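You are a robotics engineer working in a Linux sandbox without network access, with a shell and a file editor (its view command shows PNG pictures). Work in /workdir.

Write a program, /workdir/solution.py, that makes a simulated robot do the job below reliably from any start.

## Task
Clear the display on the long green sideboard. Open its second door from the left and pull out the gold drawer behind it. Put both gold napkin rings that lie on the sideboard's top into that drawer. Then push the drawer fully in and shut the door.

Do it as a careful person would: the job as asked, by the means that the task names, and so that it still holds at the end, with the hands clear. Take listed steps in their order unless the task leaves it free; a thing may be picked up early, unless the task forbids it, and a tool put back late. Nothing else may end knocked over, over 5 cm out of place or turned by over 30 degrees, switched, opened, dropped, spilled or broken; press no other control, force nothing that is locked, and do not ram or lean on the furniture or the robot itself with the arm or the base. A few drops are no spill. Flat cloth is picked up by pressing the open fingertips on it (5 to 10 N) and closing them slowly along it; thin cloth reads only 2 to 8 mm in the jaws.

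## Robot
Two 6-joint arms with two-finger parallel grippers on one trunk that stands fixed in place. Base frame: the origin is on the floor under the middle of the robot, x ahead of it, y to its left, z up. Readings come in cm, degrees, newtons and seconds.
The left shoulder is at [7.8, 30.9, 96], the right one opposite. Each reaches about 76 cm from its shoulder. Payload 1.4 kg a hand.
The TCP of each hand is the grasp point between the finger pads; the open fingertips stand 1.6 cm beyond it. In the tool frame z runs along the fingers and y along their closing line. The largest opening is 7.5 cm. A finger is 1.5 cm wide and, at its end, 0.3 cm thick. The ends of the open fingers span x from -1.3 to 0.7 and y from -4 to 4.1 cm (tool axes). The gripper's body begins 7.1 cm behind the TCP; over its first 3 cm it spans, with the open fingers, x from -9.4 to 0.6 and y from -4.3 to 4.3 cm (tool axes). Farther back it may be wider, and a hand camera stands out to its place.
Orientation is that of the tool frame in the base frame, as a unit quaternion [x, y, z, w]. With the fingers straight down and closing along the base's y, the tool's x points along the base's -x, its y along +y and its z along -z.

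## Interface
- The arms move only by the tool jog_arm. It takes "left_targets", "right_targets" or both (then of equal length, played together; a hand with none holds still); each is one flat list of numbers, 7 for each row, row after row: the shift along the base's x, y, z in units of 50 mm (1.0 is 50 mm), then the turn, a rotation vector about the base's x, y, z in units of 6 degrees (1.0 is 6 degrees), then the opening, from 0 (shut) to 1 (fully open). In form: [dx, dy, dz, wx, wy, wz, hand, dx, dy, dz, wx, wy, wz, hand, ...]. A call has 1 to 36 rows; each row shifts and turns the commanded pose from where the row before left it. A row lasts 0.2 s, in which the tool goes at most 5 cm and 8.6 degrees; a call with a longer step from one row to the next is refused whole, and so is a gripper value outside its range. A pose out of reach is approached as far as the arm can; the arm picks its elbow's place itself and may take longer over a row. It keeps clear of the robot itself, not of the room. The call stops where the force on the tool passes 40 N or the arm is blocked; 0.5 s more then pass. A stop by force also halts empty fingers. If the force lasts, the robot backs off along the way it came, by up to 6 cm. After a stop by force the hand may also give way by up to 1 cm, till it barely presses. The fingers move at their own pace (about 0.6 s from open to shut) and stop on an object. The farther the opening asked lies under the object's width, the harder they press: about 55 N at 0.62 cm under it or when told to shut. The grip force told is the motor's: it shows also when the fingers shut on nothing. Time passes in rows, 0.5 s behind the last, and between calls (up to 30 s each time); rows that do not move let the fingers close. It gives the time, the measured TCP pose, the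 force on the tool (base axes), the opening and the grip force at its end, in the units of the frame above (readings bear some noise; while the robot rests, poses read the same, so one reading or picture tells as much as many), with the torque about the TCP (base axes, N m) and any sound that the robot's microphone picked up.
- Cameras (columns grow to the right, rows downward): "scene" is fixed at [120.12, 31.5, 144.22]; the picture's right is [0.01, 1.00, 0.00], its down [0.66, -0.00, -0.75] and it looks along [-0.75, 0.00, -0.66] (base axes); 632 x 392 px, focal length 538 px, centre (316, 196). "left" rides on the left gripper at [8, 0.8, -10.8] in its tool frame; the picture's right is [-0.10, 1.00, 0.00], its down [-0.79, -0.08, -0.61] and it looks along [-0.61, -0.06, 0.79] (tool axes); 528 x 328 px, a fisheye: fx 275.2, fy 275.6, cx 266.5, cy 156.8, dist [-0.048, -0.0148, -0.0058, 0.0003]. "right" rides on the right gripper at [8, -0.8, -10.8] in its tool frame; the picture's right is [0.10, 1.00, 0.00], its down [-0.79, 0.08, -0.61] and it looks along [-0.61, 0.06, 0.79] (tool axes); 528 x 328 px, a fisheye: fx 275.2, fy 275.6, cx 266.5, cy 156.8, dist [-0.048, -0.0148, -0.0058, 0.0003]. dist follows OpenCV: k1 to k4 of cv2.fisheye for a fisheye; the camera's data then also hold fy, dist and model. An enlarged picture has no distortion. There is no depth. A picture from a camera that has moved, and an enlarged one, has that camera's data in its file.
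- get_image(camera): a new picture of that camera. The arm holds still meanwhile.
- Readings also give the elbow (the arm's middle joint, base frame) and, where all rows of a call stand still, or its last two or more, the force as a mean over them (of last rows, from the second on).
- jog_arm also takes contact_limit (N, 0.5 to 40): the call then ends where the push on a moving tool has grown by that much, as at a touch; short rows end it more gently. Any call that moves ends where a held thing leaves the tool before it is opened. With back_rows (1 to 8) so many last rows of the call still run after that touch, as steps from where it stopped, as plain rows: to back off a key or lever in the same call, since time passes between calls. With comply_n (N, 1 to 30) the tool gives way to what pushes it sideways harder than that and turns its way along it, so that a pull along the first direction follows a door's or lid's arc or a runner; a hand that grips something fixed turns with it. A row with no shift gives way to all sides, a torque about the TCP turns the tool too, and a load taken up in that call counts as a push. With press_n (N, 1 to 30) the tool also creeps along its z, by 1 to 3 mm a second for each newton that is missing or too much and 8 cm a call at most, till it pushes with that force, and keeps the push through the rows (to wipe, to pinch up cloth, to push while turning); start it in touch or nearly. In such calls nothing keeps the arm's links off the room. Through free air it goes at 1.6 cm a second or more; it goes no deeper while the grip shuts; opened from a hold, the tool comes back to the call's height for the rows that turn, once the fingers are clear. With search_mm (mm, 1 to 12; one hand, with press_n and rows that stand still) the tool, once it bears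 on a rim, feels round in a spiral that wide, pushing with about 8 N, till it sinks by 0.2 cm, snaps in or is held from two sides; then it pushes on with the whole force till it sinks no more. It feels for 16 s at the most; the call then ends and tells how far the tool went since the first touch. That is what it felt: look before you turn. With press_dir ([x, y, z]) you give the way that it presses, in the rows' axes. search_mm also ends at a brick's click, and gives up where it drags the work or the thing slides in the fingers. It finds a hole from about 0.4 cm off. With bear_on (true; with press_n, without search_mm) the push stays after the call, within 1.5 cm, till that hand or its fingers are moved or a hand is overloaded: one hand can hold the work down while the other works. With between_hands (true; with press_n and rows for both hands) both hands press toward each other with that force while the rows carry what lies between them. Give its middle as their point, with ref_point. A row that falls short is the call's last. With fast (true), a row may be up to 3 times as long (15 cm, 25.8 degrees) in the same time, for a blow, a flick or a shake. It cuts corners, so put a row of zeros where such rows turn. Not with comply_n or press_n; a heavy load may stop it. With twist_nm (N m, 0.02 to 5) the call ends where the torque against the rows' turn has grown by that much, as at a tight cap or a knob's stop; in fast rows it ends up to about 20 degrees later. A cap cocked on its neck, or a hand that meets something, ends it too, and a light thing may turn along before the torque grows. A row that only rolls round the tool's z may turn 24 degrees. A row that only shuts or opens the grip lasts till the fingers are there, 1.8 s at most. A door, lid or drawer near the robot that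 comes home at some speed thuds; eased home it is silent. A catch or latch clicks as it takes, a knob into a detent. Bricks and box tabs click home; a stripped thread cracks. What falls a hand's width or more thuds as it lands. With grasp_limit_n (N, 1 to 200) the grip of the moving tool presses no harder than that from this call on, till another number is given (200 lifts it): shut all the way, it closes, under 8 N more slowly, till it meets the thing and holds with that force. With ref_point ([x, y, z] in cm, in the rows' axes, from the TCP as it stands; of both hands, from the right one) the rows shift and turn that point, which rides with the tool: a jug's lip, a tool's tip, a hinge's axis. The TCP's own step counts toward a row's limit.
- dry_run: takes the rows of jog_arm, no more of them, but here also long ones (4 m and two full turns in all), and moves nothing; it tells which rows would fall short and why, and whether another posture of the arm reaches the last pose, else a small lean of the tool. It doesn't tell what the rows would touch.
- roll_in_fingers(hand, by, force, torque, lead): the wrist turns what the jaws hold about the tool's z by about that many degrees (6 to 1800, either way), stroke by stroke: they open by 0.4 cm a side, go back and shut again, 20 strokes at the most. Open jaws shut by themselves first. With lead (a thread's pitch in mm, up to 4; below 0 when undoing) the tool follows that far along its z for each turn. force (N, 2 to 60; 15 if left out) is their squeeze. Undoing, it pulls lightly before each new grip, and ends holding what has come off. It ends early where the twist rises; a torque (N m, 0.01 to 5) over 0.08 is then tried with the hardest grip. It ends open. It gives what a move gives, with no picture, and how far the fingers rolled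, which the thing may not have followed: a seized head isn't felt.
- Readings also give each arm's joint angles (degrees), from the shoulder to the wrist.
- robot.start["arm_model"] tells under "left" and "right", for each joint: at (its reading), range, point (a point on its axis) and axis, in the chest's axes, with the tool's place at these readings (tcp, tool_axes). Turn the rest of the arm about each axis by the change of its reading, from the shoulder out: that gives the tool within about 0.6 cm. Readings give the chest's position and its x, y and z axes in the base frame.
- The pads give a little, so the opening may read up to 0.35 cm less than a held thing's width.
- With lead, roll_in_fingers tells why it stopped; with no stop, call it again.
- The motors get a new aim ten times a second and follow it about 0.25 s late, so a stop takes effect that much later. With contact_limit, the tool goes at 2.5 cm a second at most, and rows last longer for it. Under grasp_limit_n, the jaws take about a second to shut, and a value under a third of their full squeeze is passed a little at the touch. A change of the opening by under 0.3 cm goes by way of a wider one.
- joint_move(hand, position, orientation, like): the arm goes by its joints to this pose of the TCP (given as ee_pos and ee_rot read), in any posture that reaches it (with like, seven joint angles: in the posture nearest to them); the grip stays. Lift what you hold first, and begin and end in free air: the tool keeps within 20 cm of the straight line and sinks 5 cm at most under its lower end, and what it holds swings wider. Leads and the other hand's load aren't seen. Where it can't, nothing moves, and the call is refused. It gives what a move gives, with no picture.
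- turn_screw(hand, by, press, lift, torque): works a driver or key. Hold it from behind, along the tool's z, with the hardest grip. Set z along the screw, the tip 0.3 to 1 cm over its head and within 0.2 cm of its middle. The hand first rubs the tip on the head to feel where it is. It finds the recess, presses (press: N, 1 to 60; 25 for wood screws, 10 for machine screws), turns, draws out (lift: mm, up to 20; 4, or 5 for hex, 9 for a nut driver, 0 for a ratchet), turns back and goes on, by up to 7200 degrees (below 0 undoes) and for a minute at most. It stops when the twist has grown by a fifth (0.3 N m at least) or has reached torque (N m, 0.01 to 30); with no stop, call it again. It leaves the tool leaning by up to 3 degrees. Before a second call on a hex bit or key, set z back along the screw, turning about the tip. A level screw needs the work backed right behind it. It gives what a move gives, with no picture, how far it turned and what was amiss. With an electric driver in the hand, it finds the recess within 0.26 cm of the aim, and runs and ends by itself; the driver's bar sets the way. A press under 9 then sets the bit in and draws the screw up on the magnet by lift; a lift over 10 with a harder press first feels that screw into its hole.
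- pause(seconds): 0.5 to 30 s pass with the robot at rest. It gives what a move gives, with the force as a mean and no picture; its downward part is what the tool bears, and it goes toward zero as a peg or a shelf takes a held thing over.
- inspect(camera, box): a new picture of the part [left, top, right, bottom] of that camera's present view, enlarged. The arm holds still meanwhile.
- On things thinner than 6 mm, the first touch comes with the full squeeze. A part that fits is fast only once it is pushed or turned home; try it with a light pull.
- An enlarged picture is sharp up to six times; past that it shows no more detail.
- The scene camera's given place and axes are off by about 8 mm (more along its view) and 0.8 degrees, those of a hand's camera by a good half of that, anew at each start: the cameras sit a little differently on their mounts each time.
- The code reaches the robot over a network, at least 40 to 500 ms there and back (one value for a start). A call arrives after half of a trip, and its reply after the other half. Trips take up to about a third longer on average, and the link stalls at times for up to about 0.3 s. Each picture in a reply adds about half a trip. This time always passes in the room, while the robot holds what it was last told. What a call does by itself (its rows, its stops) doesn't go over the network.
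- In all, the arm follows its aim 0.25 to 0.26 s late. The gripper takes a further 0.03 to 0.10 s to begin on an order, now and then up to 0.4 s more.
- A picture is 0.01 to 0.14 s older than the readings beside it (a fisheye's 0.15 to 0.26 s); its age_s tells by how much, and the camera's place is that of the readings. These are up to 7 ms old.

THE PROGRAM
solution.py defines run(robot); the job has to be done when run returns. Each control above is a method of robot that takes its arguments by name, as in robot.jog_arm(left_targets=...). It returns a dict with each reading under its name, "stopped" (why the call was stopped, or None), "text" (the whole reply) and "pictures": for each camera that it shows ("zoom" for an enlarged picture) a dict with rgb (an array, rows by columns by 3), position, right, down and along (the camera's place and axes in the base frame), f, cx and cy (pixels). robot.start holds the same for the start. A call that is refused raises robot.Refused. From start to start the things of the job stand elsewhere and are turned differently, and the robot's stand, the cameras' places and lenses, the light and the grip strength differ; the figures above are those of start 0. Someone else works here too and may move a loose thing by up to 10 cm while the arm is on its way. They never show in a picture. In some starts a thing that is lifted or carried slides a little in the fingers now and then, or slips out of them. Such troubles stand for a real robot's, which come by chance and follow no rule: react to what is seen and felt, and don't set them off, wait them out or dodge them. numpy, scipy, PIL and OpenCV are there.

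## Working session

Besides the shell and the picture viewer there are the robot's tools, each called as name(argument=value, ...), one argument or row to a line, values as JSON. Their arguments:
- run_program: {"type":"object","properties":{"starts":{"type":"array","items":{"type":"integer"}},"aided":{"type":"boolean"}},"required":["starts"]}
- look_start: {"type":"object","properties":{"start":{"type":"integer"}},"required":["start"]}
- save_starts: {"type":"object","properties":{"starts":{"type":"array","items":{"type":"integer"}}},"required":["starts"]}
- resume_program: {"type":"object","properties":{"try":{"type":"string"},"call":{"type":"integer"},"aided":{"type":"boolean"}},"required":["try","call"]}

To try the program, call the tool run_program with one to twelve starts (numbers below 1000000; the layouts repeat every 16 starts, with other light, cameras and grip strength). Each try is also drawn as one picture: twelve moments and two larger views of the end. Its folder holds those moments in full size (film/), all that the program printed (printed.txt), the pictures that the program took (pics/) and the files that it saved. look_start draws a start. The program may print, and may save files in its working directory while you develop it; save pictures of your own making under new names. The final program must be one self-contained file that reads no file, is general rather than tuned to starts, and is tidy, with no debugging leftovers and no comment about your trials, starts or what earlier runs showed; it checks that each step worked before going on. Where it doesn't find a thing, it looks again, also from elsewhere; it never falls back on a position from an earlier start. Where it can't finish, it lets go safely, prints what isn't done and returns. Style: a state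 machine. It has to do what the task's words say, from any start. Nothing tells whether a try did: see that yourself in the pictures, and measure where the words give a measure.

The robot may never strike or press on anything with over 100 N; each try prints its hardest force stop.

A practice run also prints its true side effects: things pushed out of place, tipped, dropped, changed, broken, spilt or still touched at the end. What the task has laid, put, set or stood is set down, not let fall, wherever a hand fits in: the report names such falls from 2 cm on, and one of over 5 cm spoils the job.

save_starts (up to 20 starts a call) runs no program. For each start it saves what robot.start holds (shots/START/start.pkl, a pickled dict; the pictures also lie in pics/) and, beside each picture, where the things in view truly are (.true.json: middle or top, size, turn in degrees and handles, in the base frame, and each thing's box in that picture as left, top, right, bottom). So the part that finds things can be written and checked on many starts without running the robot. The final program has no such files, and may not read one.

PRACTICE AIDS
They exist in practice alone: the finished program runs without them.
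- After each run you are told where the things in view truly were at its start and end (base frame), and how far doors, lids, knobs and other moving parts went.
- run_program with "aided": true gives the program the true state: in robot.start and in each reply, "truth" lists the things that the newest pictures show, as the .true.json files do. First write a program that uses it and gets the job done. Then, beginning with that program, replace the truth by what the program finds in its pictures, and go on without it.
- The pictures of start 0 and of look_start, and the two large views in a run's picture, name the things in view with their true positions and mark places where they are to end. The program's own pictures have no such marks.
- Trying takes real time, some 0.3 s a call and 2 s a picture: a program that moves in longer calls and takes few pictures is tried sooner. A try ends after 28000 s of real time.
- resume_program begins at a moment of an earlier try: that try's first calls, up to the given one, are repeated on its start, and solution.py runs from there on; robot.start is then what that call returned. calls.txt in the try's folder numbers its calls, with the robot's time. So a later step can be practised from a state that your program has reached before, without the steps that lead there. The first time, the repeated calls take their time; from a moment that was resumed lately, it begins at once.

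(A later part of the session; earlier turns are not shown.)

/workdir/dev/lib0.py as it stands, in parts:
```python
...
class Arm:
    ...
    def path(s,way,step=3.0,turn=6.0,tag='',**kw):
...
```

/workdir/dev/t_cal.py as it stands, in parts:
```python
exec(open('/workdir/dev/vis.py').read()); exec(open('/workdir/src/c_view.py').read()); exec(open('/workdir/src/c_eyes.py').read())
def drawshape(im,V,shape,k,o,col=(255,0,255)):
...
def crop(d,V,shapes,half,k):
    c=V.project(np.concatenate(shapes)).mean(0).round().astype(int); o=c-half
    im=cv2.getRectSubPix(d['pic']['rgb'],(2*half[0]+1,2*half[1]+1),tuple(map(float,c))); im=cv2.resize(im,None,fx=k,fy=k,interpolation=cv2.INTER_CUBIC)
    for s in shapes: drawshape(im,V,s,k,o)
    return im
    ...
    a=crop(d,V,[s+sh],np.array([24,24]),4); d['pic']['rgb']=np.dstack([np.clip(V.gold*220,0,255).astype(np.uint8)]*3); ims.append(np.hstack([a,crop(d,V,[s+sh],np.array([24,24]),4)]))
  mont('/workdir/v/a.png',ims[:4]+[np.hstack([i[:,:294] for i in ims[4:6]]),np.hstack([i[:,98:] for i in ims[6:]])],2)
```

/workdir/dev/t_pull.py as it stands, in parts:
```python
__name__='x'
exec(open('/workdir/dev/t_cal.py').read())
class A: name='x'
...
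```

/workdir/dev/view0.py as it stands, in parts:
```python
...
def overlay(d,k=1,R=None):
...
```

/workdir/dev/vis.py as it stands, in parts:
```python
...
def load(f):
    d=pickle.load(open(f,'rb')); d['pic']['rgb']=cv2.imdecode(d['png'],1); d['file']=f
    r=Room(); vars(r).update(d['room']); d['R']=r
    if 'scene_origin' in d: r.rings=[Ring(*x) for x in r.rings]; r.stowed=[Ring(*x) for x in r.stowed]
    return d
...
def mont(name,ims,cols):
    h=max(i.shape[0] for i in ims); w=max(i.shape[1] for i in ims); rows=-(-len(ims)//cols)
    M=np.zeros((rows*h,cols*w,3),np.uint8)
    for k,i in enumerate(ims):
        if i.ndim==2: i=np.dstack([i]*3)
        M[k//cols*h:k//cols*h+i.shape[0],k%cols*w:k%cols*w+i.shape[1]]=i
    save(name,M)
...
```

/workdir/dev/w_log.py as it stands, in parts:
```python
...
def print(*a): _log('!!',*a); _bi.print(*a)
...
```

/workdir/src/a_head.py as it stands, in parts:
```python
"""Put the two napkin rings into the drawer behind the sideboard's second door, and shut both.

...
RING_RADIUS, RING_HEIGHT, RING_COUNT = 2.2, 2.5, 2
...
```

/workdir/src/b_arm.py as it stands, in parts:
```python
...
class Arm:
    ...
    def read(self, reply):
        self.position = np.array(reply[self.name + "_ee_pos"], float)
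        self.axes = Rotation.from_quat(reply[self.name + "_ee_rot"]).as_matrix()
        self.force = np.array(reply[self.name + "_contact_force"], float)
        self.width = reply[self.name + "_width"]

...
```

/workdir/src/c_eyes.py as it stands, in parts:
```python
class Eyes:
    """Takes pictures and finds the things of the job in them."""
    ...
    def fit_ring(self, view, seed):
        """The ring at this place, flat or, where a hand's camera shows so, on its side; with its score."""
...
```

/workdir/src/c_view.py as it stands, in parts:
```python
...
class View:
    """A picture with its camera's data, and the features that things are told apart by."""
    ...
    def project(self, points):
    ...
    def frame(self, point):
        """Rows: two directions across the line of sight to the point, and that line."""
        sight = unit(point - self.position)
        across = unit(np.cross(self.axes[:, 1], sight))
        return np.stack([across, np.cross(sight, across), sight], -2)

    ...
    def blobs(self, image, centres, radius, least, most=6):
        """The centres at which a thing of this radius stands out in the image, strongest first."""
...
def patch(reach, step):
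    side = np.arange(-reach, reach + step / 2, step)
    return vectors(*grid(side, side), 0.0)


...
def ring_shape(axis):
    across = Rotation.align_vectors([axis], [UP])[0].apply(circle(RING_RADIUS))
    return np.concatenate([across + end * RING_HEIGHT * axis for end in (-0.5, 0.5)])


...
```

```bash
cd /workdir; cut -c1-230 runs/011_start26/log.txt | sed -n 1,125p
```

```text
== find_sideboard #0
 -- find_front #2 True (([64.63, 18.62,  0.  ]), (270.0))
  #3 4s r n=8 [ 64.4 -47.6  97. ] lag [0.1 0.  0. ] F [2. 1. 2.] w 7.5 t2 e101 
  #4 6s l n=5 [-14.8 -39.7  97.1] lag [-0.1  0.1  0.1] F [ 1. -0.  0.] w 7.5 t2 e102 
 -- survey #6 [[(([-7.4, 14.8, 77.2]), 'flat'), (([18.3,  9.5, 77.2]), 'flat')], []] orn [([-10.,  23.])] co [] TRUE [([16.6,  9. , 77.2]), ([-8.6, 14.2, 77.2])]
   end find_sideboard cpu 0.6 door 0.0 drawer 0.0 true [0.0]
== pull_door_ajar #6
  #7 10s l n=12 [-0.2 -6.7 81.1] lag [-0.2 -0.3  0.3] F [-2. -3.  0.] w 6.0 t37 e74 
 -- measure_pulls #9 [-0.13  0.95  0.41] (([64.63, 18.62,  0.  ]), (270.0))
  #10 13s l n=6 [ 0.1 -3.3 77.3] lag [ 0.1 -0.3  0.5] F [-1. -6.  2.] w 6.0 t37 e65 
  #11 14s l n=1 [ 0.1 -3.  76.8] lag [ 0.1 -0.3  0.4] F [-1. -5.  2.] w 6.0 t37 e64 
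 -- measure_pulls #13 [0.2  0.47 0.28] (([64.5 , 19.57,  0.  ]), (270.0))
  #14 17s l n=3 [ 0.  -1.5 75. ] lag [ 0.1 -0.1  0.6] F [-1. -7.  3.] w 6.0 t37 e58 
  #15 18s l n=4 [ 0.1 -0.5 74.1] lag [ 0.2 -0.3  0.8] F [-1. -8.  4.] w 6.0 t37 e52 
  #16 20s l n=3 [ 0.1 -0.4 73.9] lag [ 0.2 -0.2  0.6] F [ 0. -2.  2.] w 3.43 t37 e52 
  #17 21s l n=5 [ 0.5 -2.3 74. ] lag [0.3 1.2 0.5] F [ 1.  9. -2.] w 3.4 t39 e64 
  #18 26s l n=20 [  4.8 -18.   73.8] lag [0.  0.7 0.3] F [-0.  5. -1.] w 3.4 t38 e101 
  #19 27s l n=3 [  4.9 -18.5  73.6] lag [0.1 0.2 0.2] F [ 1.  1. -1.] w 5.5 t37 e101 
  #20 29s l n=7 [  5.5 -20.7  80.8] lag [-0.2 -0.3 -0.6] F [-0.  0. -3.] w 5.5 t36 e101 
   end pull_door_ajar cpu 0.5 door 23.0 drawer 0.0 true [22.0]
== check_door_open #20
  #21 31s l n=5 [  4.8 -20.8  90.6] lag [ 0.1 -0.1  0.2] F [-2. -5. -1.] w 7.5 t11 e68 
 -- door_angle #23 21.44324101962578 [22.0, 0.0]
   end check_door_open cpu 0.2 door 22.2 drawer 0.0 true [22.0, 0.0]
== swing_door_open #23
  #24 38s l n=8 [ 6.7 -6.7 79.1] lag [ 0.1 -0.1  0.6] F [ -2. -13.   0.] w 0.0 t25 e48 
  #25 39s l n=1 [ 6.6 -6.6 78.7] lag [ 0.1 -0.1  0.7] F [0. 2. 0.] w 0.0 t25 e48 
  #26 42s l n=13 [ 6.7 -6.3 73. ] lag [0.1 0.2 0.9] F [-0. -1.  3.] w 0.0 t26 e50 
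  #27 48s l n=24 [ 11.2 -19.2  71.6] lag [-0.3 -0.1 -0.5] F [ 5.  7. -4.] w 0.0 t14 e74 
  #28 52s l n=16 [ 19.4 -28.8  72.4] lag [-0.2  0.  -0.3] F [ 3.  4. -3.] w 0.0 t14 e84 
  #29 55s l n=16 [ 30.  -35.3  73.4] lag [-0.   0.2  0.5] F [-6. -3.  2.] w 0.0 t16 e70 
  #30 61s l n=23 [ 40.4 -33.8  72.7] lag [-0.2 -0.3  0.4] F [-5. -4.  2.] w 0.0 t34 e60 
  #31 64s l n=16 [ 43.6 -38.6  72.8] lag [-0.   0.3  0.7] F [-5. -3.  2.] w 0.0 t36 e58 
  #32 67s l n=8 [ 40.8 -38.8  78.5] lag [-0.2 -0.3 -0.9] F [ 4.  1. -2.] w 0.0 t34 e66 
   end swing_door_open cpu 3.5 door 90.0 drawer 0.0 true [88.8, 0.0]
== check_door_open #32
  #33 73s l n=27 [ 37.  -44.6  93.4] lag [-0.1 -0.  -0.7] F [12.  4.  3.] w 7.5 t20 e40 
 -- door_angle #35 91.63677051549938 [88.8, 0.0]
   end check_door_open cpu 0.2 door 90.8 drawer 0.0 true [88.8, 0.0]
== pull_drawer #35
  #36 78s l n=17 [-13.4 -39.5  97. ] lag [-0.1  0.3  0. ] F [0. 2. 0.] w 7.5 t3 e101 
  #38 91s r n=53 [21.4 -2.1 68.4] lag [0.1 0.2 0.6] F [ 1. -2.  1.] w 4.5 t80 e62 
 -- measure_knob #40 [21.48  4.17 64.68] 
  #41 93s r n=4 [21.6  0.2 65.8] lag [-0.3  0.   0.7] F [ 4. -6.  6.] w 4.5 t81 e48 
  #42 94s r n=1 [21.8  0.3 65.2] lag [-0.3  0.1  0.7] F [ 3. -5.  5.] w 4.5 t81 e47 
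 -- measure_knob #44 [21.48  4.26 64.44] 
  #45 97s r n=3 [21.5  2.7 64.6] lag [-0.4  0.2  0.9] F [ 3. -8.  7.] w 4.5 t81 e32 
  #46 98s r n=4 [21.5  4.2 63.2] lag [-0.2 -0.2 -0.2] F [ 2. -4.  4.] w 4.5 t79 e13 
  #47 100s r n=3 [21.   4.9 65.1] lag [-0.7  0.5  1.6] F [-0. -1.  3.] w 1.73 t82 e12 
  #48 107s r n=31 [ 21.4 -17.8  66.2] lag [-0.4  2.6  2.4] F [1. 4. 1.] w 1.73 t61 e94 
  #49 108s r n=3 [ 21.3 -19.7  64.8] lag [-0.4  0.6  1. ] F [-0. -1.  2.] w 4.53 t57 e95 
  #50 109s r n=4 [ 21.6 -22.7  65.7] lag [ 0.  -0.  -0.4] F [-1.  3. -4.] w 4.53 t55 e101 
 -- measure_knob #52 [ 21.42 -16.61  65.48] 
  #53 112s r n=5 [ 21.8 -22.7  72.6] lag [-0.1  0.  -0.4] F [-1.  3. -2.] w 4.53 t55 e106 
   end pull_drawer cpu 0.9 door 90.8 drawer 22.7 true [88.8, 21.96]
== pull_drawer #53
  #54 117s r n=18 [ 22.  -12.9  81.1] lag [-0.4  0.1  0.7] F [ 5. -8.  0.] w 7.5 t21 e41 
 -- survey #56 [[(([16.8, 11.5, 74.3]), 'flat')], []] orn [([-10.,  23.])] co [([38., -4.]), ([ 8., -8.])] TRUE [([18. ,  8.9, 77.2]), ([-7.2, 14.1, 77.2])]
   end pull_drawer cpu 1.2 door 90.8 drawer 22.7 true [88.8, 21.96]
== find_rings #56
 -- survey #58 [[(([16.8, 11.4, 74.3]), 'flat')], []] orn [([-10.,  23.])] co [([ 8., -8.]), ([38., -4.])] TRUE [([18. ,  8.9, 77.2]), ([-7.2, 14.1, 77.2])]
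   end find_rings cpu 0.7 door 90.8 drawer 22.7 true [88.8, 21.96]
== pick_ring #58
  #59 126s r n=20 [ 65.9 -47.6  96.9] lag [ 0.2  0.1 -0. ] F [4. 3. 2.] w 7.5 t3 e102 
  #60 130s l n=17 [14.1  5.  82.3] lag [-0.3  0.   0.5] F [ 0. -2.  2.] w 6.8 t69 e58 
 -- ring #62 [18.6 10.  78.3] [0. 0. 1.] orn [([-10.,  23.])] TRUE [([18. ,  8.9, 77.2]), ([-7.2, 14.1, 77.2])]
   end pick_ring cpu 0.3 door 90.8 drawer 22.7 true [88.8, 21.96]
== pick_ring #62
  #63 138s l n=27 [15.9  4.5 82.6] lag [-0.4  0.   0.8] F [-3. -8.  2.] w 6.8 t70 e58 
 -- ring #65 [18.6  9.7 78.2] [0. 0. 1.] orn [([-10.,  23.])] TRUE [([18. ,  8.9, 77.2]), ([-7.2, 14.1, 77.2])]
  #66 141s l n=3 [17.2  7.1 81.4] lag [-0.3  0.1  0.8] F [ -6. -14.   4.] w 6.8 t70 e42 
  #67 142s l n=1 [17.6  6.8 80.3] lag [-0.2 -0.   0.5] F [-4. -8.  2.] w 6.8 t69 e42 
 -- ring #69 [18.5  9.9 78.3] [0. 0. 1.] orn [([-10.,  23.])] TRUE [([18. ,  8.9, 77.2]), ([-7.2, 14.1, 77.2])]
  #70 146s l n=7 [18.6  9.5 79. ] lag [-0.   0.1  0.9] F [ -5. -11.   3.] w 6.8 t70 e17 
  #71 147s l n=3 [18.6  9.5 79. ] lag [-0.   0.2  1. ] F [-1. -5.  3.] w 4.47 t70 e16 
   end pick_ring cpu 1.3 door 90.8 drawer 22.7 true [88.8, 21.96]
== stow_ring #71
  #72 149s l n=5 [17.9  8.1 81.2] lag [-0.3 -0.5 -1.8] F [ 4. 10. -3.] w 4.47 t68 e30 
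  #73 153s l n=16 [20.7 -7.  68.8] lag [-0.3 -0.3  0.2] F [-5. -7.  4.] w 4.47 t49 e57 
  #74 154s l n=6 [21.1 -6.4 67. ] lag [0.1 0.2 1.1] F [-2. -3.  4.] w 4.47 t51 e54 
  #75 156s l n=3 [21.1 -6.4 67. ] lag [0.1 0.3 1.1] F [-2. -2.  3.] w 6.07 t51 e54 
  #76 158s l n=8 [20.8 -6.7 77. ] lag [-0.2  0.  -0.7] F [ 3.  5. -2.] w 6.07 t50 e59 
   end stow_ring cpu 0.3 door 90.8 drawer 22.7 true [88.8, 21.95]
== check_ring #76
  #77 160s l n=5 [ 19.1 -13.4  81.2] lag [-0.1 -0.4 -0.1] F [-3. -6. -2.] w 7.47 t20 e38 
 -- survey #79 [[(([-9.4, 16.5, 74.8]), 'flat')], [(([21.7, -6.3, 64.2]), 'flat')]] orn [([-10.,  23.])] co [([ 6., -5.]), ([38., -3.])] TRUE [([20.7, -7.7, 65.2]), ([-7.2, 14.1, 77.2])]
   end check_ring cpu 1.4 door 90.8 drawer 22.7 true [88.8, 21.95]
== find_rings #79
 -- survey #81 [[(([-9.6, 16.8, 74.8]), 'flat')], [(([21.7, -6.3, 64.2]), 'flat')]] orn [([-10.,  23.])] co [([38., -3.]), ([ 6., -5.])] TRUE [([20.7, -7.7, 65.2]), ([-7.2, 14.1, 77.2])]
   end find_rings cpu 1.3 door 90.8 drawer 22.7 true [88.8, 21.95]
== pick_ring #81
   end pick_ring cpu 0.0 door 90.8 drawer 22.7 true [88.8, 21.95]
!! pick_ring: a ring is out of reach
== find_rings #81
 -- survey #83 [[(([-9.3, 16.5, 74.9]), 'flat')], [(([21.7, -6.3, 64.2]), 'flat')]] orn [([-10.,  23.])] co [([ 6., -5.]), ([38., -3.])] TRUE [([20.7, -7.7, 65.2]), ([-7.2, 14.1, 77.2])]
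   end find_rings cpu 0.8 door 90.8 drawer 22.7 true [88.8, 21.95]
== pick_ring #83
   end pick_ring cpu 0.0 door 90.8 drawer 22.7 true [88.8, 21.95]
!! pick_ring: a ring is out of reach
== find_rings #83
 -- survey #85 [[(([-9.3, 16.5, 74.9]), 'flat')], [(([21.7, -6.3, 64.2]), 'flat')]] orn [([-10.,  23.])] co [([ 6., -5.]), ([38., -3.])] TRUE [([20.7, -7.7, 65.2]), ([-7.2, 14.1, 77.2])]
   end find_rings cpu 1.3 door 90.8 drawer 22.7 true [88.8, 21.95]
== pick_ring #85
   end pick_ring cpu 0.0 door 90.8 drawer 22.7 true [88.8, 21.95]
!! pick_ring: a ring is out of reach
== find_rings #85
 -- survey #87 [[(([-9.5, 16.8, 74.8]), 'flat')], [(([21.7, -6.4, 64.3]), 'flat')]] orn [([-10.,  23.])] co [([38., -3.]), ([ 6., -5.])] TRUE [([20.7, -7.7, 65.2]), ([-7.2, 14.1, 77.2])]
   end find_rings cpu 1.2 door 90.8 drawer 22.7 true [88.8, 21.95]
== pick_ring #87
   end pick_ring cpu 0.0 door 90.8 drawer 22.7 true [88.8, 21.95]
!! pick_ring: a ring is out of reach
== find_rings #87
 -- survey #89 [[(([-9.4, 16.5, 74.8]), 'flat')], [(([21.7, -6.4, 64.2]), 'flat')]] orn [([-10.,  23.])] co [([ 6., -5.]), ([38., -3.])] TRUE [([20.7, -7.7, 65.2]), ([-7.2, 14.1, 77.2])]
   end find_rings cpu 1.4 door 90.8 drawer 22.7 true [88.8, 21.95]
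== pick_ring #89
   end pick_ring cpu 0.0 door 90.8 drawer 22.7 true [88.8, 21.95]
!! pick_ring: a ring is out of reach
== find_rings #89
 -- survey #91 [[(([-9.4, 16.5, 74.8]), 'flat')], [(([21.7, -6.5, 64.4]), 'flat')]] orn [([-10.,  23.])] co [([38., -3.]), ([ 6., -5.])] TRUE [([20.7, -7.7, 65.2]), ([-7.2, 14.1, 77.2])]
   end find_rings cpu 1.2 door 90.8 drawer 22.7 true [88.8, 21.95]
== pick_ring #91
   end pick_ring cpu 0.0 door 90.8 drawer 22.7 true [88.8, 21.95]
!! pick_ring: a ring is out of reach
== find_rings #91
 -- survey #93 [[(([-9.4, 16.5, 74.8]), 'flat')], [(([21.7, -6.4, 64.2]), 'flat')]] orn [([-10.,  23.])] co [([ 6., -5.]), ([38., -3.])] TRUE [([20.7, -7.7, 65.2]), ([-7.2, 14.1, 77.2])]
```

```bash
cd /workdir && cut -c1-200 runs/011_start25/log.txt | sed -n 1,75p
```

```text
== find_sideboard #0
 -- find_front #2 True (([30.49, 46.89,  0.  ]), (359.72222222222223))
  #3 7s r n=18 [-13.1 -92.8  96.8] lag [-0.1 -0.2 -0.1] F [ 4. -4.  3.] w 7.5 t2 e102 
  #4 8s l n=2 [ -5.4 -13.7  97. ] lag [ 0.1 -0.1  0.1] F [3. 1. 3.] w 7.5 t2 e102 
 -- survey #6 [[(([ 4.6, 16.9, 77.2]), 'flat'), (([-4.3, 20.3, 77.2]), 'flat'), (([-8.5, 41.9, 77.2]), 'flat')], []] orn [([-13.,  23.])] co [] TRUE [([ 4.5, 14.1, 77.2]), ([-4. , 17.4, 77.2])]
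   end find_sideboard cpu 0.6 door 0.0 drawer 0.0 true [0.0]
== pull_door_ajar #6
  #7 14s l n=12 [ 0.2 -4.9 82.3] lag [ 0.2 -0.2  0.2] F [ 4. -0.  1.] w 6.0 t25 e121 
 -- measure_pulls #9 [-1.05 -3.38  0.04] (([30.49, 46.89,  0.  ]), (359.72222222222223))
  #10 18s l n=6 [ 0.1 -2.5 77.4] lag [ 0.1 -0.1  0.2] F [-0.  1.  2.] w 6.0 t25 e129 
 -- measure_pulls #12 [ 0.34 -0.05 -0.29] (([29.44, 43.51,  0.  ]), (359.72222222222223))
  #13 22s l n=3 [ 0.1 -1.6 75. ] lag [ 0.1 -0.2  0.2] F [ 0. -1.  2.] w 6.0 t25 e129 
  #14 24s l n=4 [-0.  -0.7 73.7] lag [-0.  -0.2  0.2] F [-3. -2.  2.] w 6.0 t25 e129 
  #15 25s l n=3 [ 0.2 -0.7 73.6] lag [ 0.2 -0.1  0.1] F [-1. -2.  0.] w 3.44 t25 e129 
  #16 27s l n=4 [ 0.5 -2.8 73.6] lag [ 0.3  0.5 -0.1] F [ 1.  3. -2.] w 3.44 t26 e128 
  #17 31s l n=17 [  3.2 -14.4  73.9] lag [-0.3  1.6  0.2] F [-4.  2.  2.] w 3.43 t26 e116 ['left hand out of reach, approached as far as the arm can: row 16 (row 16: joint 6 at its end (1 is at the sh
  #18 33s l n=3 [  3.3 -14.6  73.9] lag [-0.2  1.4  0.1] F [-4.  0.  1.] w 5.53 t25 e116 
  #19 36s l n=8 [  3.1 -14.8  82.1] lag [-0.7  1.5 -0.3] F [ 0.  1. -3.] w 5.53 t25 e110 
   end pull_door_ajar cpu 0.5 door 19.0 drawer 0.0 true [17.6]
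== check_door_open #19
  #20 38s l n=7 [  1.9 -13.7  90.3] lag [-0.6  1.1 -0.5] F [ 1. -1. -2.] w 7.5 t0 e106 
 -- door_angle #22 17.134266301267044 [17.6, 0.0]
   end check_door_open cpu 0.2 door 18.1 drawer 0.0 true [17.6, 0.0]
== swing_door_open #22
  #23 46s l n=12 [ 5.9 -3.  78.8] lag [-0.3  1.   0.2] F [-5. -3.  1.] w 0.0 t15 e114 
  #24 47s l n=1 [ 6.  -3.9 78.6] lag [-0.4  1.2  0.2] F [-2. -0.  2.] w 0.0 t15 e114 
  #25 51s l n=13 [ 6.3 -3.7 72.7] lag [-0.2  1.3  0.3] F [-0. -0.  2.] w 0.0 t15 e115 
  #26 55s l n=17 [  9.8 -16.1  72.5] lag [-0.4  1.2  0.2] F [-2.  1.  2.] w 0.0 t15 e110 
  #27 61s l n=24 [ 18.3 -27.1  72.8] lag [-0.3  1.5  0.4] F [-1.  2. -1.] w 0.0 t25 e92 
  #28 67s l n=25 [ 30.  -35.1  72.3] lag [-0.6  1.5  0.4] F [-2.  1.  2.] w 0.0 t53 e79 
  #29 71s l n=17 [ 40.4 -33.9  72. ] lag [-0.7  0.7  0.4] F [-3. -0.  5.] w 0.0 t71 e56 
  #30 75s l n=16 [ 43.5 -28.3  72.3] lag [-0.6  0.7  0.6] F [-6.  1.  4.] w 0.0 t71 e49 
  #31 78s l n=8 [ 40.8 -27.8  78.4] lag [-0.5  1.4 -0.5] F [ 6. -1. -4.] w 0.0 t71 e66 
   end swing_door_open cpu 2.8 door 90.0 drawer 0.0 true [87.0, 0.0]
== check_door_open #31
  #32 80s l n=6 [ 31.7 -36.8  88.8] lag [-0.6  1.3 -0.6] F [10. -3. -0.] w 7.5 t39 e40 
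 -- door_angle #34 None [87.0, 0.0]
  #35 84s l n=2 [ 32.3 -38.4  86.7] lag [-0.6  1.4  0.5] F [ 2. -0.  1.] w 7.5 t40 e38 
 -- door_angle #37 None [87.0, 0.0]
  #38 87s l n=4 [ 21.4 -36.3  88.9] lag [-0.3  1.3 -0.5] F [ 1.  0. -1.] w 7.5 t20 e45 
 -- door_angle #40 85.01053989641692 [87.0, 0.0]
   end check_door_open cpu 0.3 door 85.0 drawer 0.0 true [87.0, 0.0]
== swing_door_open #40
  #41 92s l n=6 [ 35.7 -36.8  79.2] lag [-0.3  0.9  0.8] F [ 0. -1.  2.] w 0.0 t53 e58 
  #42 93s l n=1 [ 35.6 -37.   77.7] lag [-0.6  1.5  0.1] F [-8.  4.  2.] w 0.0 t53 e57 
  #43 94s l n=1 [ 36.4 -37.8  78.8] lag [-0.2  1.3  0.7] F [-4.  3.  1.] w 0.0 t54 e54 
  #44 95s l n=1 [ 36.  -37.7  78.2] lag [-0.3  1.3  0.6] F [3. 1. 0.] w 0.0 t53 e55 
  #45 99s l n=13 [ 35.7 -37.6  72.1] lag [-0.6  1.4  0.5] F [-6.  4.  2.] w 0.0 t53 e54 
  #46 101s l n=8 [ 40.1 -33.9  72. ] lag [-0.5  1.   0.4] F [-10.   3.   5.] w 0.0 t60 e48 
  #47 106s l n=17 [ 43.6 -28.6  72.1] lag [-0.5  0.7  0.4] F [-4. -0.  3.] w 0.0 t66 e43 
  #48 108s l n=8 [ 41.1 -28.4  77.9] lag [-0.3  1.5 -0.7] F [ 6. -1. -2.] w 0.0 t66 e61 
   end swing_door_open cpu 0.2 door 90.0 drawer 0.0 true [87.3, 0.0]
== check_door_open #48
  #49 111s l n=9 [ 31.8 -36.9  88.1] lag [-0.5  1.2 -1.2] F [-5.  2. -2.] w 7.49 t39 e40 
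 -- door_angle #51 None [87.3, 0.0]
  #52 115s l n=2 [ 32.6 -38.4  86.9] lag [-0.3  1.4  0.7] F [-5.  2.  0.] w 7.49 t40 e37 
 -- door_angle #54 None [87.3, 0.0]
  #55 118s l n=4 [ 21.8 -36.1  88.7] lag [ 0.   1.5 -0.7] F [11. -5.  0.] w 7.49 t19 e43 
 -- door_angle #57 85.27601461068558 [87.3, 0.0]
   end check_door_open cpu 0.8 door 85.3 drawer 0.0 true [87.3, 0.0]
== swing_door_open #57
  #58 123s l n=6 [ 36.  -36.7  79.1] lag [-0.2  1.   0.8] F [-8.  3.  3.] w 0.0 t53 e56 
  #59 124s l n=1 [ 36.  -37.   77.8] lag [-0.4  1.6  0.2] F [-6.  3.  2.] w 0.0 t52 e55 
  #60 125s l n=1 [ 36.5 -37.8  78.7] lag [-0.1  1.5  0.7] F [-3.  2.  3.] w 0.0 t53 e53 
  #61 126s l n=1 [ 36.4 -37.8  78.6] lag [0.1 1.4 1. ] F [1. 0. 1.] w 0.0 t53 e53 
  #62 130s l n=13 [ 35.9 -37.8  72. ] lag [-0.4  1.5  0.4] F [-11.   4.   5.] w 0.0 t52 e52 
  #63 132s l n=8 [ 40.1 -33.8  72. ] lag [-0.5  1.2  0.4] F [-2.  0.  1.] w 0.0 t59 e48 
  #64 137s l n=17 [ 43.5 -28.4  72. ] lag [-0.5  1.1  0.4] F [-2.  1.  2.] w 0.0 t65 e44 
  #65 139s l n=8 [ 40.9 -28.3  77.8] lag [-0.2  1.6 -0.7] F [ 7. -2. -4.] w 0.0 t66 e61 
   end swing_door_open cpu 0.2 door 90.0 drawer 0.0 true [87.3, 0.0]
== check_door_open #65
  #66 143s l n=9 [ 31.8 -36.4  88.2] lag [-0.4  1.8 -1.1] F [ 6. -2. -0.] w 7.46 t39 e41 
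 -- door_angle #68 None [87.3, 0.0]
  #69 146s l n=2 [ 32.6 -38.1  87. ] lag [-0.4  1.7  0.8] F [ 4. -1. -0.] w 7.46 t40 e37 
 -- door_angle #71 None [87.3, 0.0]
```

```bash
cd /workdir && cat > dev/sum.sh <<'E'
#!/bin/bash
# compact log: perception, anomalies
for r in "$@"; do echo "#### $r"; grep -E "^!!|^ -- (door|measure|ring|survey)|\['" runs/$r/log.txt | sed -E "s/\(\(\[/[/g; s/\]\), 'flat'\)/]/g; s/\(\[/[/g; s/\]\)/]/g; s/  +/ /g; s/\[ /[/g; s/ ,/,/g; s/ \]/]/g; s/([0-9]\.[0-9]{2})[0-9]+/\1/g; s/\[0. 0. 1.\]//" | cut -c1-210; done
E
chmod +x dev/sum.sh; dev/sum.sh 011_start19 011_start20; grep -n -i "out of reach" -A2 runs/011_start25/calls.txt | head -5; sed -n 17,18p runs/011_start25/calls.txt | cut -c1-600
```

```text
#### 011_start19
 -- survey #6 [[[16.9, 13.4, 77.2], [8., 8.4, 77.2]], []] orn [[1., 27.]] co [] TRUE [[16.2, 15.6, 77.2], [7.1, 10.5, 77.2]]
 -- measure_pulls #9 [1.04 2.32 0.56] [37.92, 14.66, 0.], (315.55))
 -- measure_pulls #12 [0.06 -0.18 0.62] [38.96, 16.98, 0.], (315.55))
 -- door_angle #23 23.66 [23.3, 0.0]
 -- door_angle #35 90.60 [90.9, 0.0]
 -- measure_knob #38 [20.92 4.09 67.18] 
 -- measure_knob #44 [20.72 4.3 67.2] 
 -- measure_knob #55 [20.53 -18.82 67.05] 
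 -- survey #59 [[[17.4, 16.3, 76.3]], []] orn [[1., 27.]] co [[5., -6.], [37., -6.]] TRUE [[16.9, 13.3, 77.2], [7.8, 8.2, 77.2]]
 -- survey #61 [[[17.4, 16.4, 76.3]], []] orn [[1., 27.]] co [[37., -6.], [5., -6.]] TRUE [[16.9, 13.3, 77.2], [7.8, 8.2, 77.2]]
 -- ring #65 [16.8 13.7 75.2]  orn [[1., 27.]] TRUE [[16.9, 13.3, 77.2], [7.8, 8.2, 77.2]]
 -- ring #68 [16.8 13.9 75.1]  orn [[1., 27.]] TRUE [[16.9, 13.3, 77.2], [7.8, 8.2, 77.2]]
 -- ring #72 [17. 14.1 75.7]  orn [[1., 27.]] TRUE [[16.9, 13.3, 77.2], [7.8, 8.2, 77.2]]
 -- survey #82 [[], [[16.3, -6.6, 63.7]]] orn [[1., 27.]] co [[5., -6.], [32., -7.]] TRUE [[17.6, -6.6, 65.2], [7.8, 8.2, 77.2]]
 -- survey #84 [[], [[16.4, -6.6, 63.5]]] orn [[1., 27.]] co [[5., -6.], [32., -7.]] TRUE [[17.6, -6.6, 65.2], [7.8, 8.2, 77.2]]
 -- survey #86 [[[8.2, 8.3, 77.2]], [[17.4, -5.9, 65.2]]] orn [[1., 27.]] co [[4., -6.], [36., -6.]] TRUE [[17.6, -6.6, 65.2], [7.8, 8.2, 77.2]]
 -- ring #89 [7.5 8.3 75.2]  orn [[1., 27.]] TRUE [[17.6, -6.6, 65.2], [7.8, 8.2, 77.2]]
 -- ring #93 [7.8 8.5 75.7]  orn [[1., 27.]] TRUE [[17.6, -6.6, 65.2], [7.8, 8.2, 77.2]]
 -- survey #105 [[], [[24.2, -8., 62.6]]] orn [[1., 27.]] co [[4., -6.], [36., -6.]] TRUE [[17.6, -6.6, 65.2], [24.6, -8.1, 65.2]]
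 -- survey #107 [[], [[24.2, -8., 62.7]]] orn [[1., 27.]] co [[4., -6.], [36., -6.]] TRUE [[17.6, -6.6, 65.2], [24.6, -8.1, 65.2]]
 -- survey #109 [[], [[17.5, -6., 65.2], [24.4, -7.4, 65.2]]] orn [[1., 27.]] co [[4., -6.], [36., -6.]] TRUE [[17.6, -6.6, 65.2], [24.6, -8.1, 65.2]]
 #115 216s r n=5 [31.3 4.5 65.8] lag [0. 0. 0.] F [1. 1. -1.] w 0.0 t74 e52 ['stopped in row 5 (right hand): the force on the tool changed by as much as was asked; the commanded pose now l']
 -- measure_knob #121 [20.57 4.1 67.06] 
 #133 266s r n=24 [6.3 -4. 72.7] lag [0.2 0.2 0.6] F [0. 3. -0.] w 0.0 t45 e89 ['heard: click']
 -- door_angle #141 -0.01 [-0.0, -0.0]
!! The job is done.
#### 011_start20
 -- survey #8 [[[-2.5, 6.8, 77.2], [19.2, 16.1, 77.2]], []] orn [[-2., 30.]] co [] TRUE [[21.7, 15., 77.2], [0.2, 5.9, 77.2]]
 -- measure_pulls #11 [1.03 -0.13 1.02] [37.13, 17.38, 0.], (313.94))
 -- measure_pulls #14 [0.04 0.15 0.9] [38.16, 17.25, 0.], (313.94))
 -- door_angle #25 24.22 [23.5, 0.0]
 -- door_angle #37 89.51 [86.9, 0.0]
 -- measure_knob #40 [20.78 4.68 67.43] 
 -- measure_knob #45 [20.5 4.68 67.39] 
 -- measure_knob #54 [21.59 -18.52 67.05] 
 -- survey #58 [[], []] orn [[-2., 30.]] co [[6., -4.], [38., -6.]] TRUE [[21., 14.2, 77.2], [-0.5, 5.1, 77.2]]
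 -- survey #60 [[], []] orn [[-2., 30.]] co [[6., -4.], [38., -6.]] TRUE [[21., 14.2, 77.2], [-0.5, 5.1, 77.2]]
 -- survey #62 [[[18.5, 15.3, 77.2]], []] orn [[-3., 29.]] co [[3., -5.], [35., -5.]] TRUE [[21., 14.2, 77.2], [-0.5, 5.1, 77.2]]
 -- ring #66 [21.6 15.5 75.7]  orn [[-3., 29.]] TRUE [[21., 14.2, 77.2]]
 -- ring #69 [21. 15.7 76.1]  orn [[-3., 29.]] TRUE [[21., 14.2, 77.2]]
 -- ring #73 [21.1 15.8 76.4]  orn [[-3., 29.]] TRUE [[21., 14.2, 77.2]]
 -- survey #83 [[], [[22.2, -4.8, 63.1]]] orn [[-3., 29.]] co [[3., -5.], [35., -6.]] TRUE [[21.8, -5.5, 65.2]]
 -- survey #85 [[], [[22.3, -4.8, 62.9]]] orn [[-3., 29.]] co [[3., -5.], [35., -6.]] TRUE [[21.8, -5.5, 65.2]]
 -- survey #87 [[], [[20.1, -4.7, 65.2]]] orn [[-3., 29.]] co [[35., -5.], [3., -5.]] TRUE [[21.8, -5.5, 65.2]]
 -- survey #90 [[[-3.2, 6., 77.2]], [[20., -4.7, 65.2]]] orn [[-3., 29.]] co [[3., -5.], [35., -5.]] TRUE [[21.8, -5.5, 65.2], [-0.5, 5.1, 77.2]]
 -- ring #93 [0.5 5.4 75.5]  orn [[-3., 29.]] TRUE [[21.8, -5.5, 65.2], [-0.5, 5.1, 77.2]]
 -- ring #96 [0.2 5.3 75.7]  orn [[-3., 29.]] TRUE [[21.8, -5.5, 65.2], [-0.5, 5.1, 77.2]]
 -- ring #100 [0.3 5.6 76.]  orn [[-3., 29.]] TRUE [[21.8, -5.5, 65.2], [-0.5, 5.1, 77.2]]
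 -- survey #112 [[], [[22.6, -5.7, 62.8], [14.9, -9.5, 64.3]]] orn [[-3., 29.]] co [[3., -5.], [35., -6.]] TRUE [[21.8, -5.5, 65.2], [15.2, -9.2, 65.2]]
 -- survey #114 [[], [[22.7, -5.7, 62.6], [14.9, -9.5, 64.4]]] orn [[-3., 29.]] co [[3., -5.], [35., -6.]] TRUE [[21.8, -5.5, 65.2], [15.2, -9.2, 65.2]]
 #121 222s r n=4 [30.9 5.6 65.6] lag [0.3 -1. -0.7] F [-5. -19. 10.] w 0.0 t73 e54 ['heard: thud']
 #122 223s r n=4 [31. 5.6 65.4] lag [0. 0. 0.] F [1. 2. -3.] w 0.0 t73 e53 ['stopped in row 3 (right hand): the force on the tool changed by as much as was asked; the commanded pose now l']
 -- measure_knob #128 [20.53 4.71 67.33] 
 #138 272s r n=18 [6.1 -4.5 72.7] lag [0.2 0.1 0.6] F [1. -6. 4.] w 0.0 t45 e91 ['heard: click']
 -- door_angle #146 -0.09 [-0.0, -0.0]
!! The job is done.
17 31.2 s jog_arm
18 32.9 s jog_arm
```

```bash
cd /workdir && grep -A14 "ring #72" runs/011_start19/log.txt | cut -c1-150; grep -A10 "ring #93" runs/011_start19/log.txt | cut -c1-150; cat > dev/t_ring.py <<'E'
__name__='x'
exec(open('/workdir/dev/t_cal.py').read())
ims=[]
for r in sys.argv[1:]:
  out=[]
  for f in sorted(glob.glob(f'runs/{r}/v*_*ring*.pkl')):
    d=load(f); room=d['R']
    if d['cam']=='scene' or not d['truth']: continue
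    view=View(d['pic']); E=Eyes(None,room,[])
    for t in d['truth']:
        if t['name']!='napkin ring': continue
        c=np.array(t['centre']); px=view.project(c)
        if not(15<px[0]<510 and 15<px[1]<310): continue
        seeds=view.blobs(view.gold,c+patch(3.5,.35)@view.frame(c),RING_RADIUS,.1,most=1)
        if not seeds: continue
        sc,ring=E.fit_ring(view,seeds[0])
        if sc<.55: continue
        R0=np.linalg.norm(c-view.position); R1=np.linalg.norm(ring.centre-view.position)
        el=np.degrees(np.arcsin((view.position[2]-c[2])/R0))
        e=view.frame(c)@(ring.centre-c)
        out.append('%s%s R%.0f el%.0f %+.1f%% (%+.1f %+.1f) s%.2f%s'%(os.path.basename(f)[1:4],d['cam'][0],R0,el,100*(R1/R0-1),e[0],e[1],sc,'' if ring.axis[2]>.5 else 'SIDE'))
        if d['label']=='pick_ring' and R0<19: ims.append(crop(d,view,[ring.centre+ring_shape(ring.axis)],np.array([60,50]),3))
  print(r); print(' | '.join(out[:12]))
mont('/workdir/v/a.png',ims[:12],4)
E
python3 dev/t_ring.py 010_start17 011_start19 011_start20 011_start26
```

```text
 -- ring #72 [17.  14.1 75.7] [0. 0. 1.] orn [([ 1., 27.])] TRUE [([16.9, 13.3, 77.2]), ([ 7.8,  8.2, 77.2])]
  #73 137s l n=7 [16.8 13.7 76.9] lag [-0.1 -0.1  0.6] F [-5. -3.  1.] w 6.8 t36 e55 
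  #74 139s l n=3 [17.  13.8 77. ] lag [ 0.1 -0.   0.6] F [-4. -2.  2.] w 4.32 t36 e55 
   end pick_ring cpu 1.3 door 90.3 drawer 24.0 true [90.9, 23.82]
== stow_ring #74
  #75 140s l n=4 [16.6 13.5 79.5] lag [-0.4 -0.3 -1.4] F [-1. -1. -4.] w 4.32 t35 e53 
  #76 144s l n=17 [17.7 -6.3 68.4] lag [-0.6  0.2 -0.1] F [-5. -1.  2.] w 4.32 t35 e81 
  #77 146s l n=6 [17.8 -6.4 65.7] lag [-0.5  0.1  0. ] F [-5. -1.  3.] w 4.32 t36 e80 
  #78 148s l n=3 [18.2 -6.3 65.9] lag [-0.1  0.2  0.2] F [-3. -1.  3.] w 5.92 t36 e79 
  #79 150s l n=8 [18.  -6.2 76.6] lag [-0.3  0.2 -0.8] F [ 1. -0. -3.] w 5.92 t36 e82 
   end stow_ring cpu 0.5 door 90.3 drawer 24.0 true [90.9, 23.82]
== check_ring #79
  #80 152s l n=4 [14.6 -6.8 81.9] lag [-0.   0.2  0.3] F [-11.  -1.   0.] w 7.5 t10 e48 
 -- survey #82 [[], [(([16.3, -6.6, 63.7]), 'flat')]] orn [([ 1., 27.])] co [([ 5., -6.]), ([32., -7.])] TRUE [([17.6, -6.6, 65.2]), ([ 7.8,  8.2, 77.
   end check_ring cpu 0.9 door 90.3 drawer 24.0 true [90.9, 23.82]
 -- ring #93 [ 7.8  8.5 75.7] [0. 0. 1.] orn [([ 1., 27.])] TRUE [([17.6, -6.6, 65.2]), ([ 7.8,  8.2, 77.2])]
  #94 170s l n=7 [ 6.9  8.  76.8] lag [-0.4 -0.3  0.7] F [-6. -4.  6.] w 6.79 t29 e93 
  #95 170s l n=1 [ 7.   8.  76.9] lag [-0.8 -0.5  0.9] F [-9. -5.  8.] w 6.79 t28 e91 
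  #96 171s l n=1 [ 7.   8.  76.9] lag [-1.2 -0.8  1.1] F [-10.  -5.  12.] w 6.79 t27 e90 
  #97 173s l n=3 [ 8.5  8.9 76.9] lag [0.3 0.1 1.1] F [-4. -2.  6.] w 4.62 t31 e89 
   end pick_ring cpu 1.5 door 90.3 drawer 24.0 true [90.9, 23.82]
== stow_ring #97
  #98 175s l n=5 [ 7.9  8.6 79.8] lag [-0.6 -0.2 -1.1] F [-3. -2. -3.] w 4.62 t29 e88 
  #99 179s l n=18 [23.9 -7.8 68.5] lag [-0.4  0.1  0. ] F [-2. -0.  1.] w 4.62 t30 e49 
  #100 181s l n=6 [23.9 -7.8 65.7] lag [-0.4  0.1  0. ] F [-7. -0.  2.] w 4.62 t30 e47 
  #101 182s l n=3 [24.3 -7.8 65.8] lag [0.  0.  0.2] F [-5. -0.  2.] w 6.21 t31 e46 
010_start17
057l R36 el22 +6.8% (+0.1 -0.5) s0.89 | 060l R19 el31 +3.7% (+0.9 -0.3) s0.86 | 064l R16 el18 +4.7% (+0.6 -0.2) s0.85 | 074l R29 el64 +5.6% (+0.7 -0.4) s0.84 | 076l R29 el64 +4.9% (+0.7 -0.4) s0.84 | 081l R20 el40 +4.3% (+0.7 -0.1) s0.87 | 085l R16 el34 +3.6% (+0.6 -0.0) s0.87 | 095l R32 el51 +5.4% (+0.7 -0.7) s0.90 | 095l R28 el63 +5.5% (+0.9 -0.4) s0.83 | 097l R32 el51 +5.4% (+0.7 -0.7) s0.89 | 097l R28 el63 +5.6% (+0.9 -0.4) s0.83
011_start19
061r R37 el22 +8.9% (-0.9 +0.3) s0.87 | 065l R18 el32 +7.6% (+0.3 -1.5) s0.60 | 068l R20 el36 +7.8% (+0.4 -1.5) s0.83 | 072l R16 el22 +7.8% (+0.4 -1.1) s0.79 | 082l R29 el64 +3.3% (-0.0 -1.9) s0.80 | 082l R21 el41 +3.6% (-0.1 -0.3) s0.61 | 084l R29 el64 +3.3% (-0.0 -1.9) s0.80 | 089l R36 el46 +48.1% (-1.5 -2.2) s0.58SIDE | 089l R21 el43 +5.9% (+0.1 -1.6) s0.84 | 093l R31 el39 +10.6% (-0.7 -2.1) s0.77 | 093l R16 el28 +6.1% (+0.2 -1.3) s0.80 | 105l R29 el50 +5.8% (+0.0 -1.9) s0.87
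011_start20
066l R21 el28 +9.3% (+0.2 -0.7) s0.83 | 069l R19 el28 +9.2% (+0.3 -0.3) s0.82 | 073l R15 el14 +11.2% (+0.3 -0.4) s0.78 | 083l R28 el56 +7.4% (+0.4 -0.7) s0.82 | 085l R28 el56 +8.2% (+0.4 -0.7) s0.83 | 093l R46 el34 +12.4% (-0.3 -1.3) s0.91 | 093l R22 el38 +8.4% (-0.2 -0.7) s0.85 | 096l R44 el36 +12.8% (-0.3 -1.3) s0.90 | 096l R20 el42 +7.5% (-0.2 -0.6) s0.82 | 100l R40 el30 +11.3% (+0.1 -1.2) s0.90 | 100l R16 el31 +9.5% (+0.1 -0.5) s0.85 | 112l R32 el53 +7.6% (-0.4 -0.7) s0.85
011_start26
058r R35 el18 +9.4% (+0.8 -1.8) s0.86 | 062l R18 el5 +6.2% (+0.2 +1.1) s0.62 | 065l R18 el5 +5.4% (-0.1 +1.1) s0.71 | 069l R15 el-2 +7.4% (+0.1 +1.1) s0.72 | 079l R29 el54 +6.4% (-0.4 +0.8) s0.88 | 079l R46 el14 +8.3% (-0.1 -1.6) s0.89 | 081l R29 el54 +6.4% (-0.4 +0.8) s0.88 | 081l R46 el15 +8.9% (-0.0 -1.6) s0.90 | 083l R29 el54 +6.1% (-0.4 +0.8) s0.89 | 083l R46 el15 +8.1% (-0.1 -1.6) s0.90 | 085l R29 el54 +5.7% (-0.4 +0.8) s0.89 | 085l R46 el15 +8.1% (-0.1 -1.6) s0.90
```

View /workdir/v/a.png

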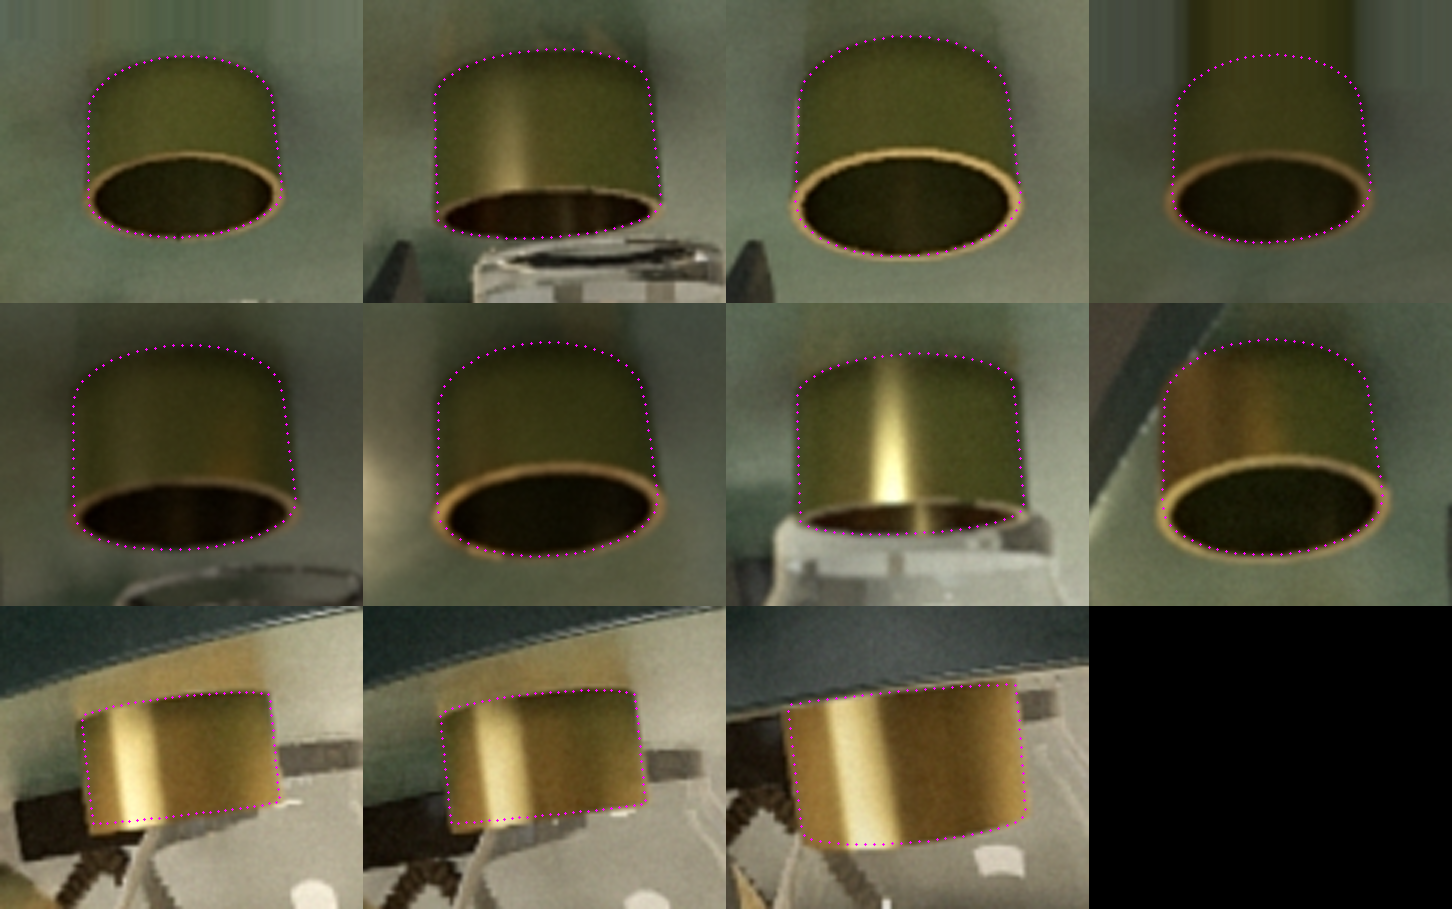

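```bash
cd /workdir && cat > dev/show.py <<'E'
__name__='x'
exec(open('/workdir/dev/vis.py').read()); exec(open('/workdir/dev/view0.py').read())
ims=[]
for a in sys.argv[2:]:
    r,n=a.split(':')
    for k in n.split(','):
        f=glob.glob(f'/workdir/runs/{r}/v{int(k):03d}_*')[0]; d=load(f)
        try: im=overlay(d) if os.environ.get('O') else d['pic']['rgb'].copy()
        except Exception as e: im=d['pic']['rgb'].copy()
        cv2.putText(im,f'{r[4:]} {k} {d["cam"]}',(4,14),0,.5,(255,255,0),1); ims.append(im)
mont('/workdir/v/a.png',ims,int(sys.argv[1]))
E
O=1 python3 dev/show.py 3 011_start26:40,44,52 011_start25:34,37,40
```

```text
(no output)
```

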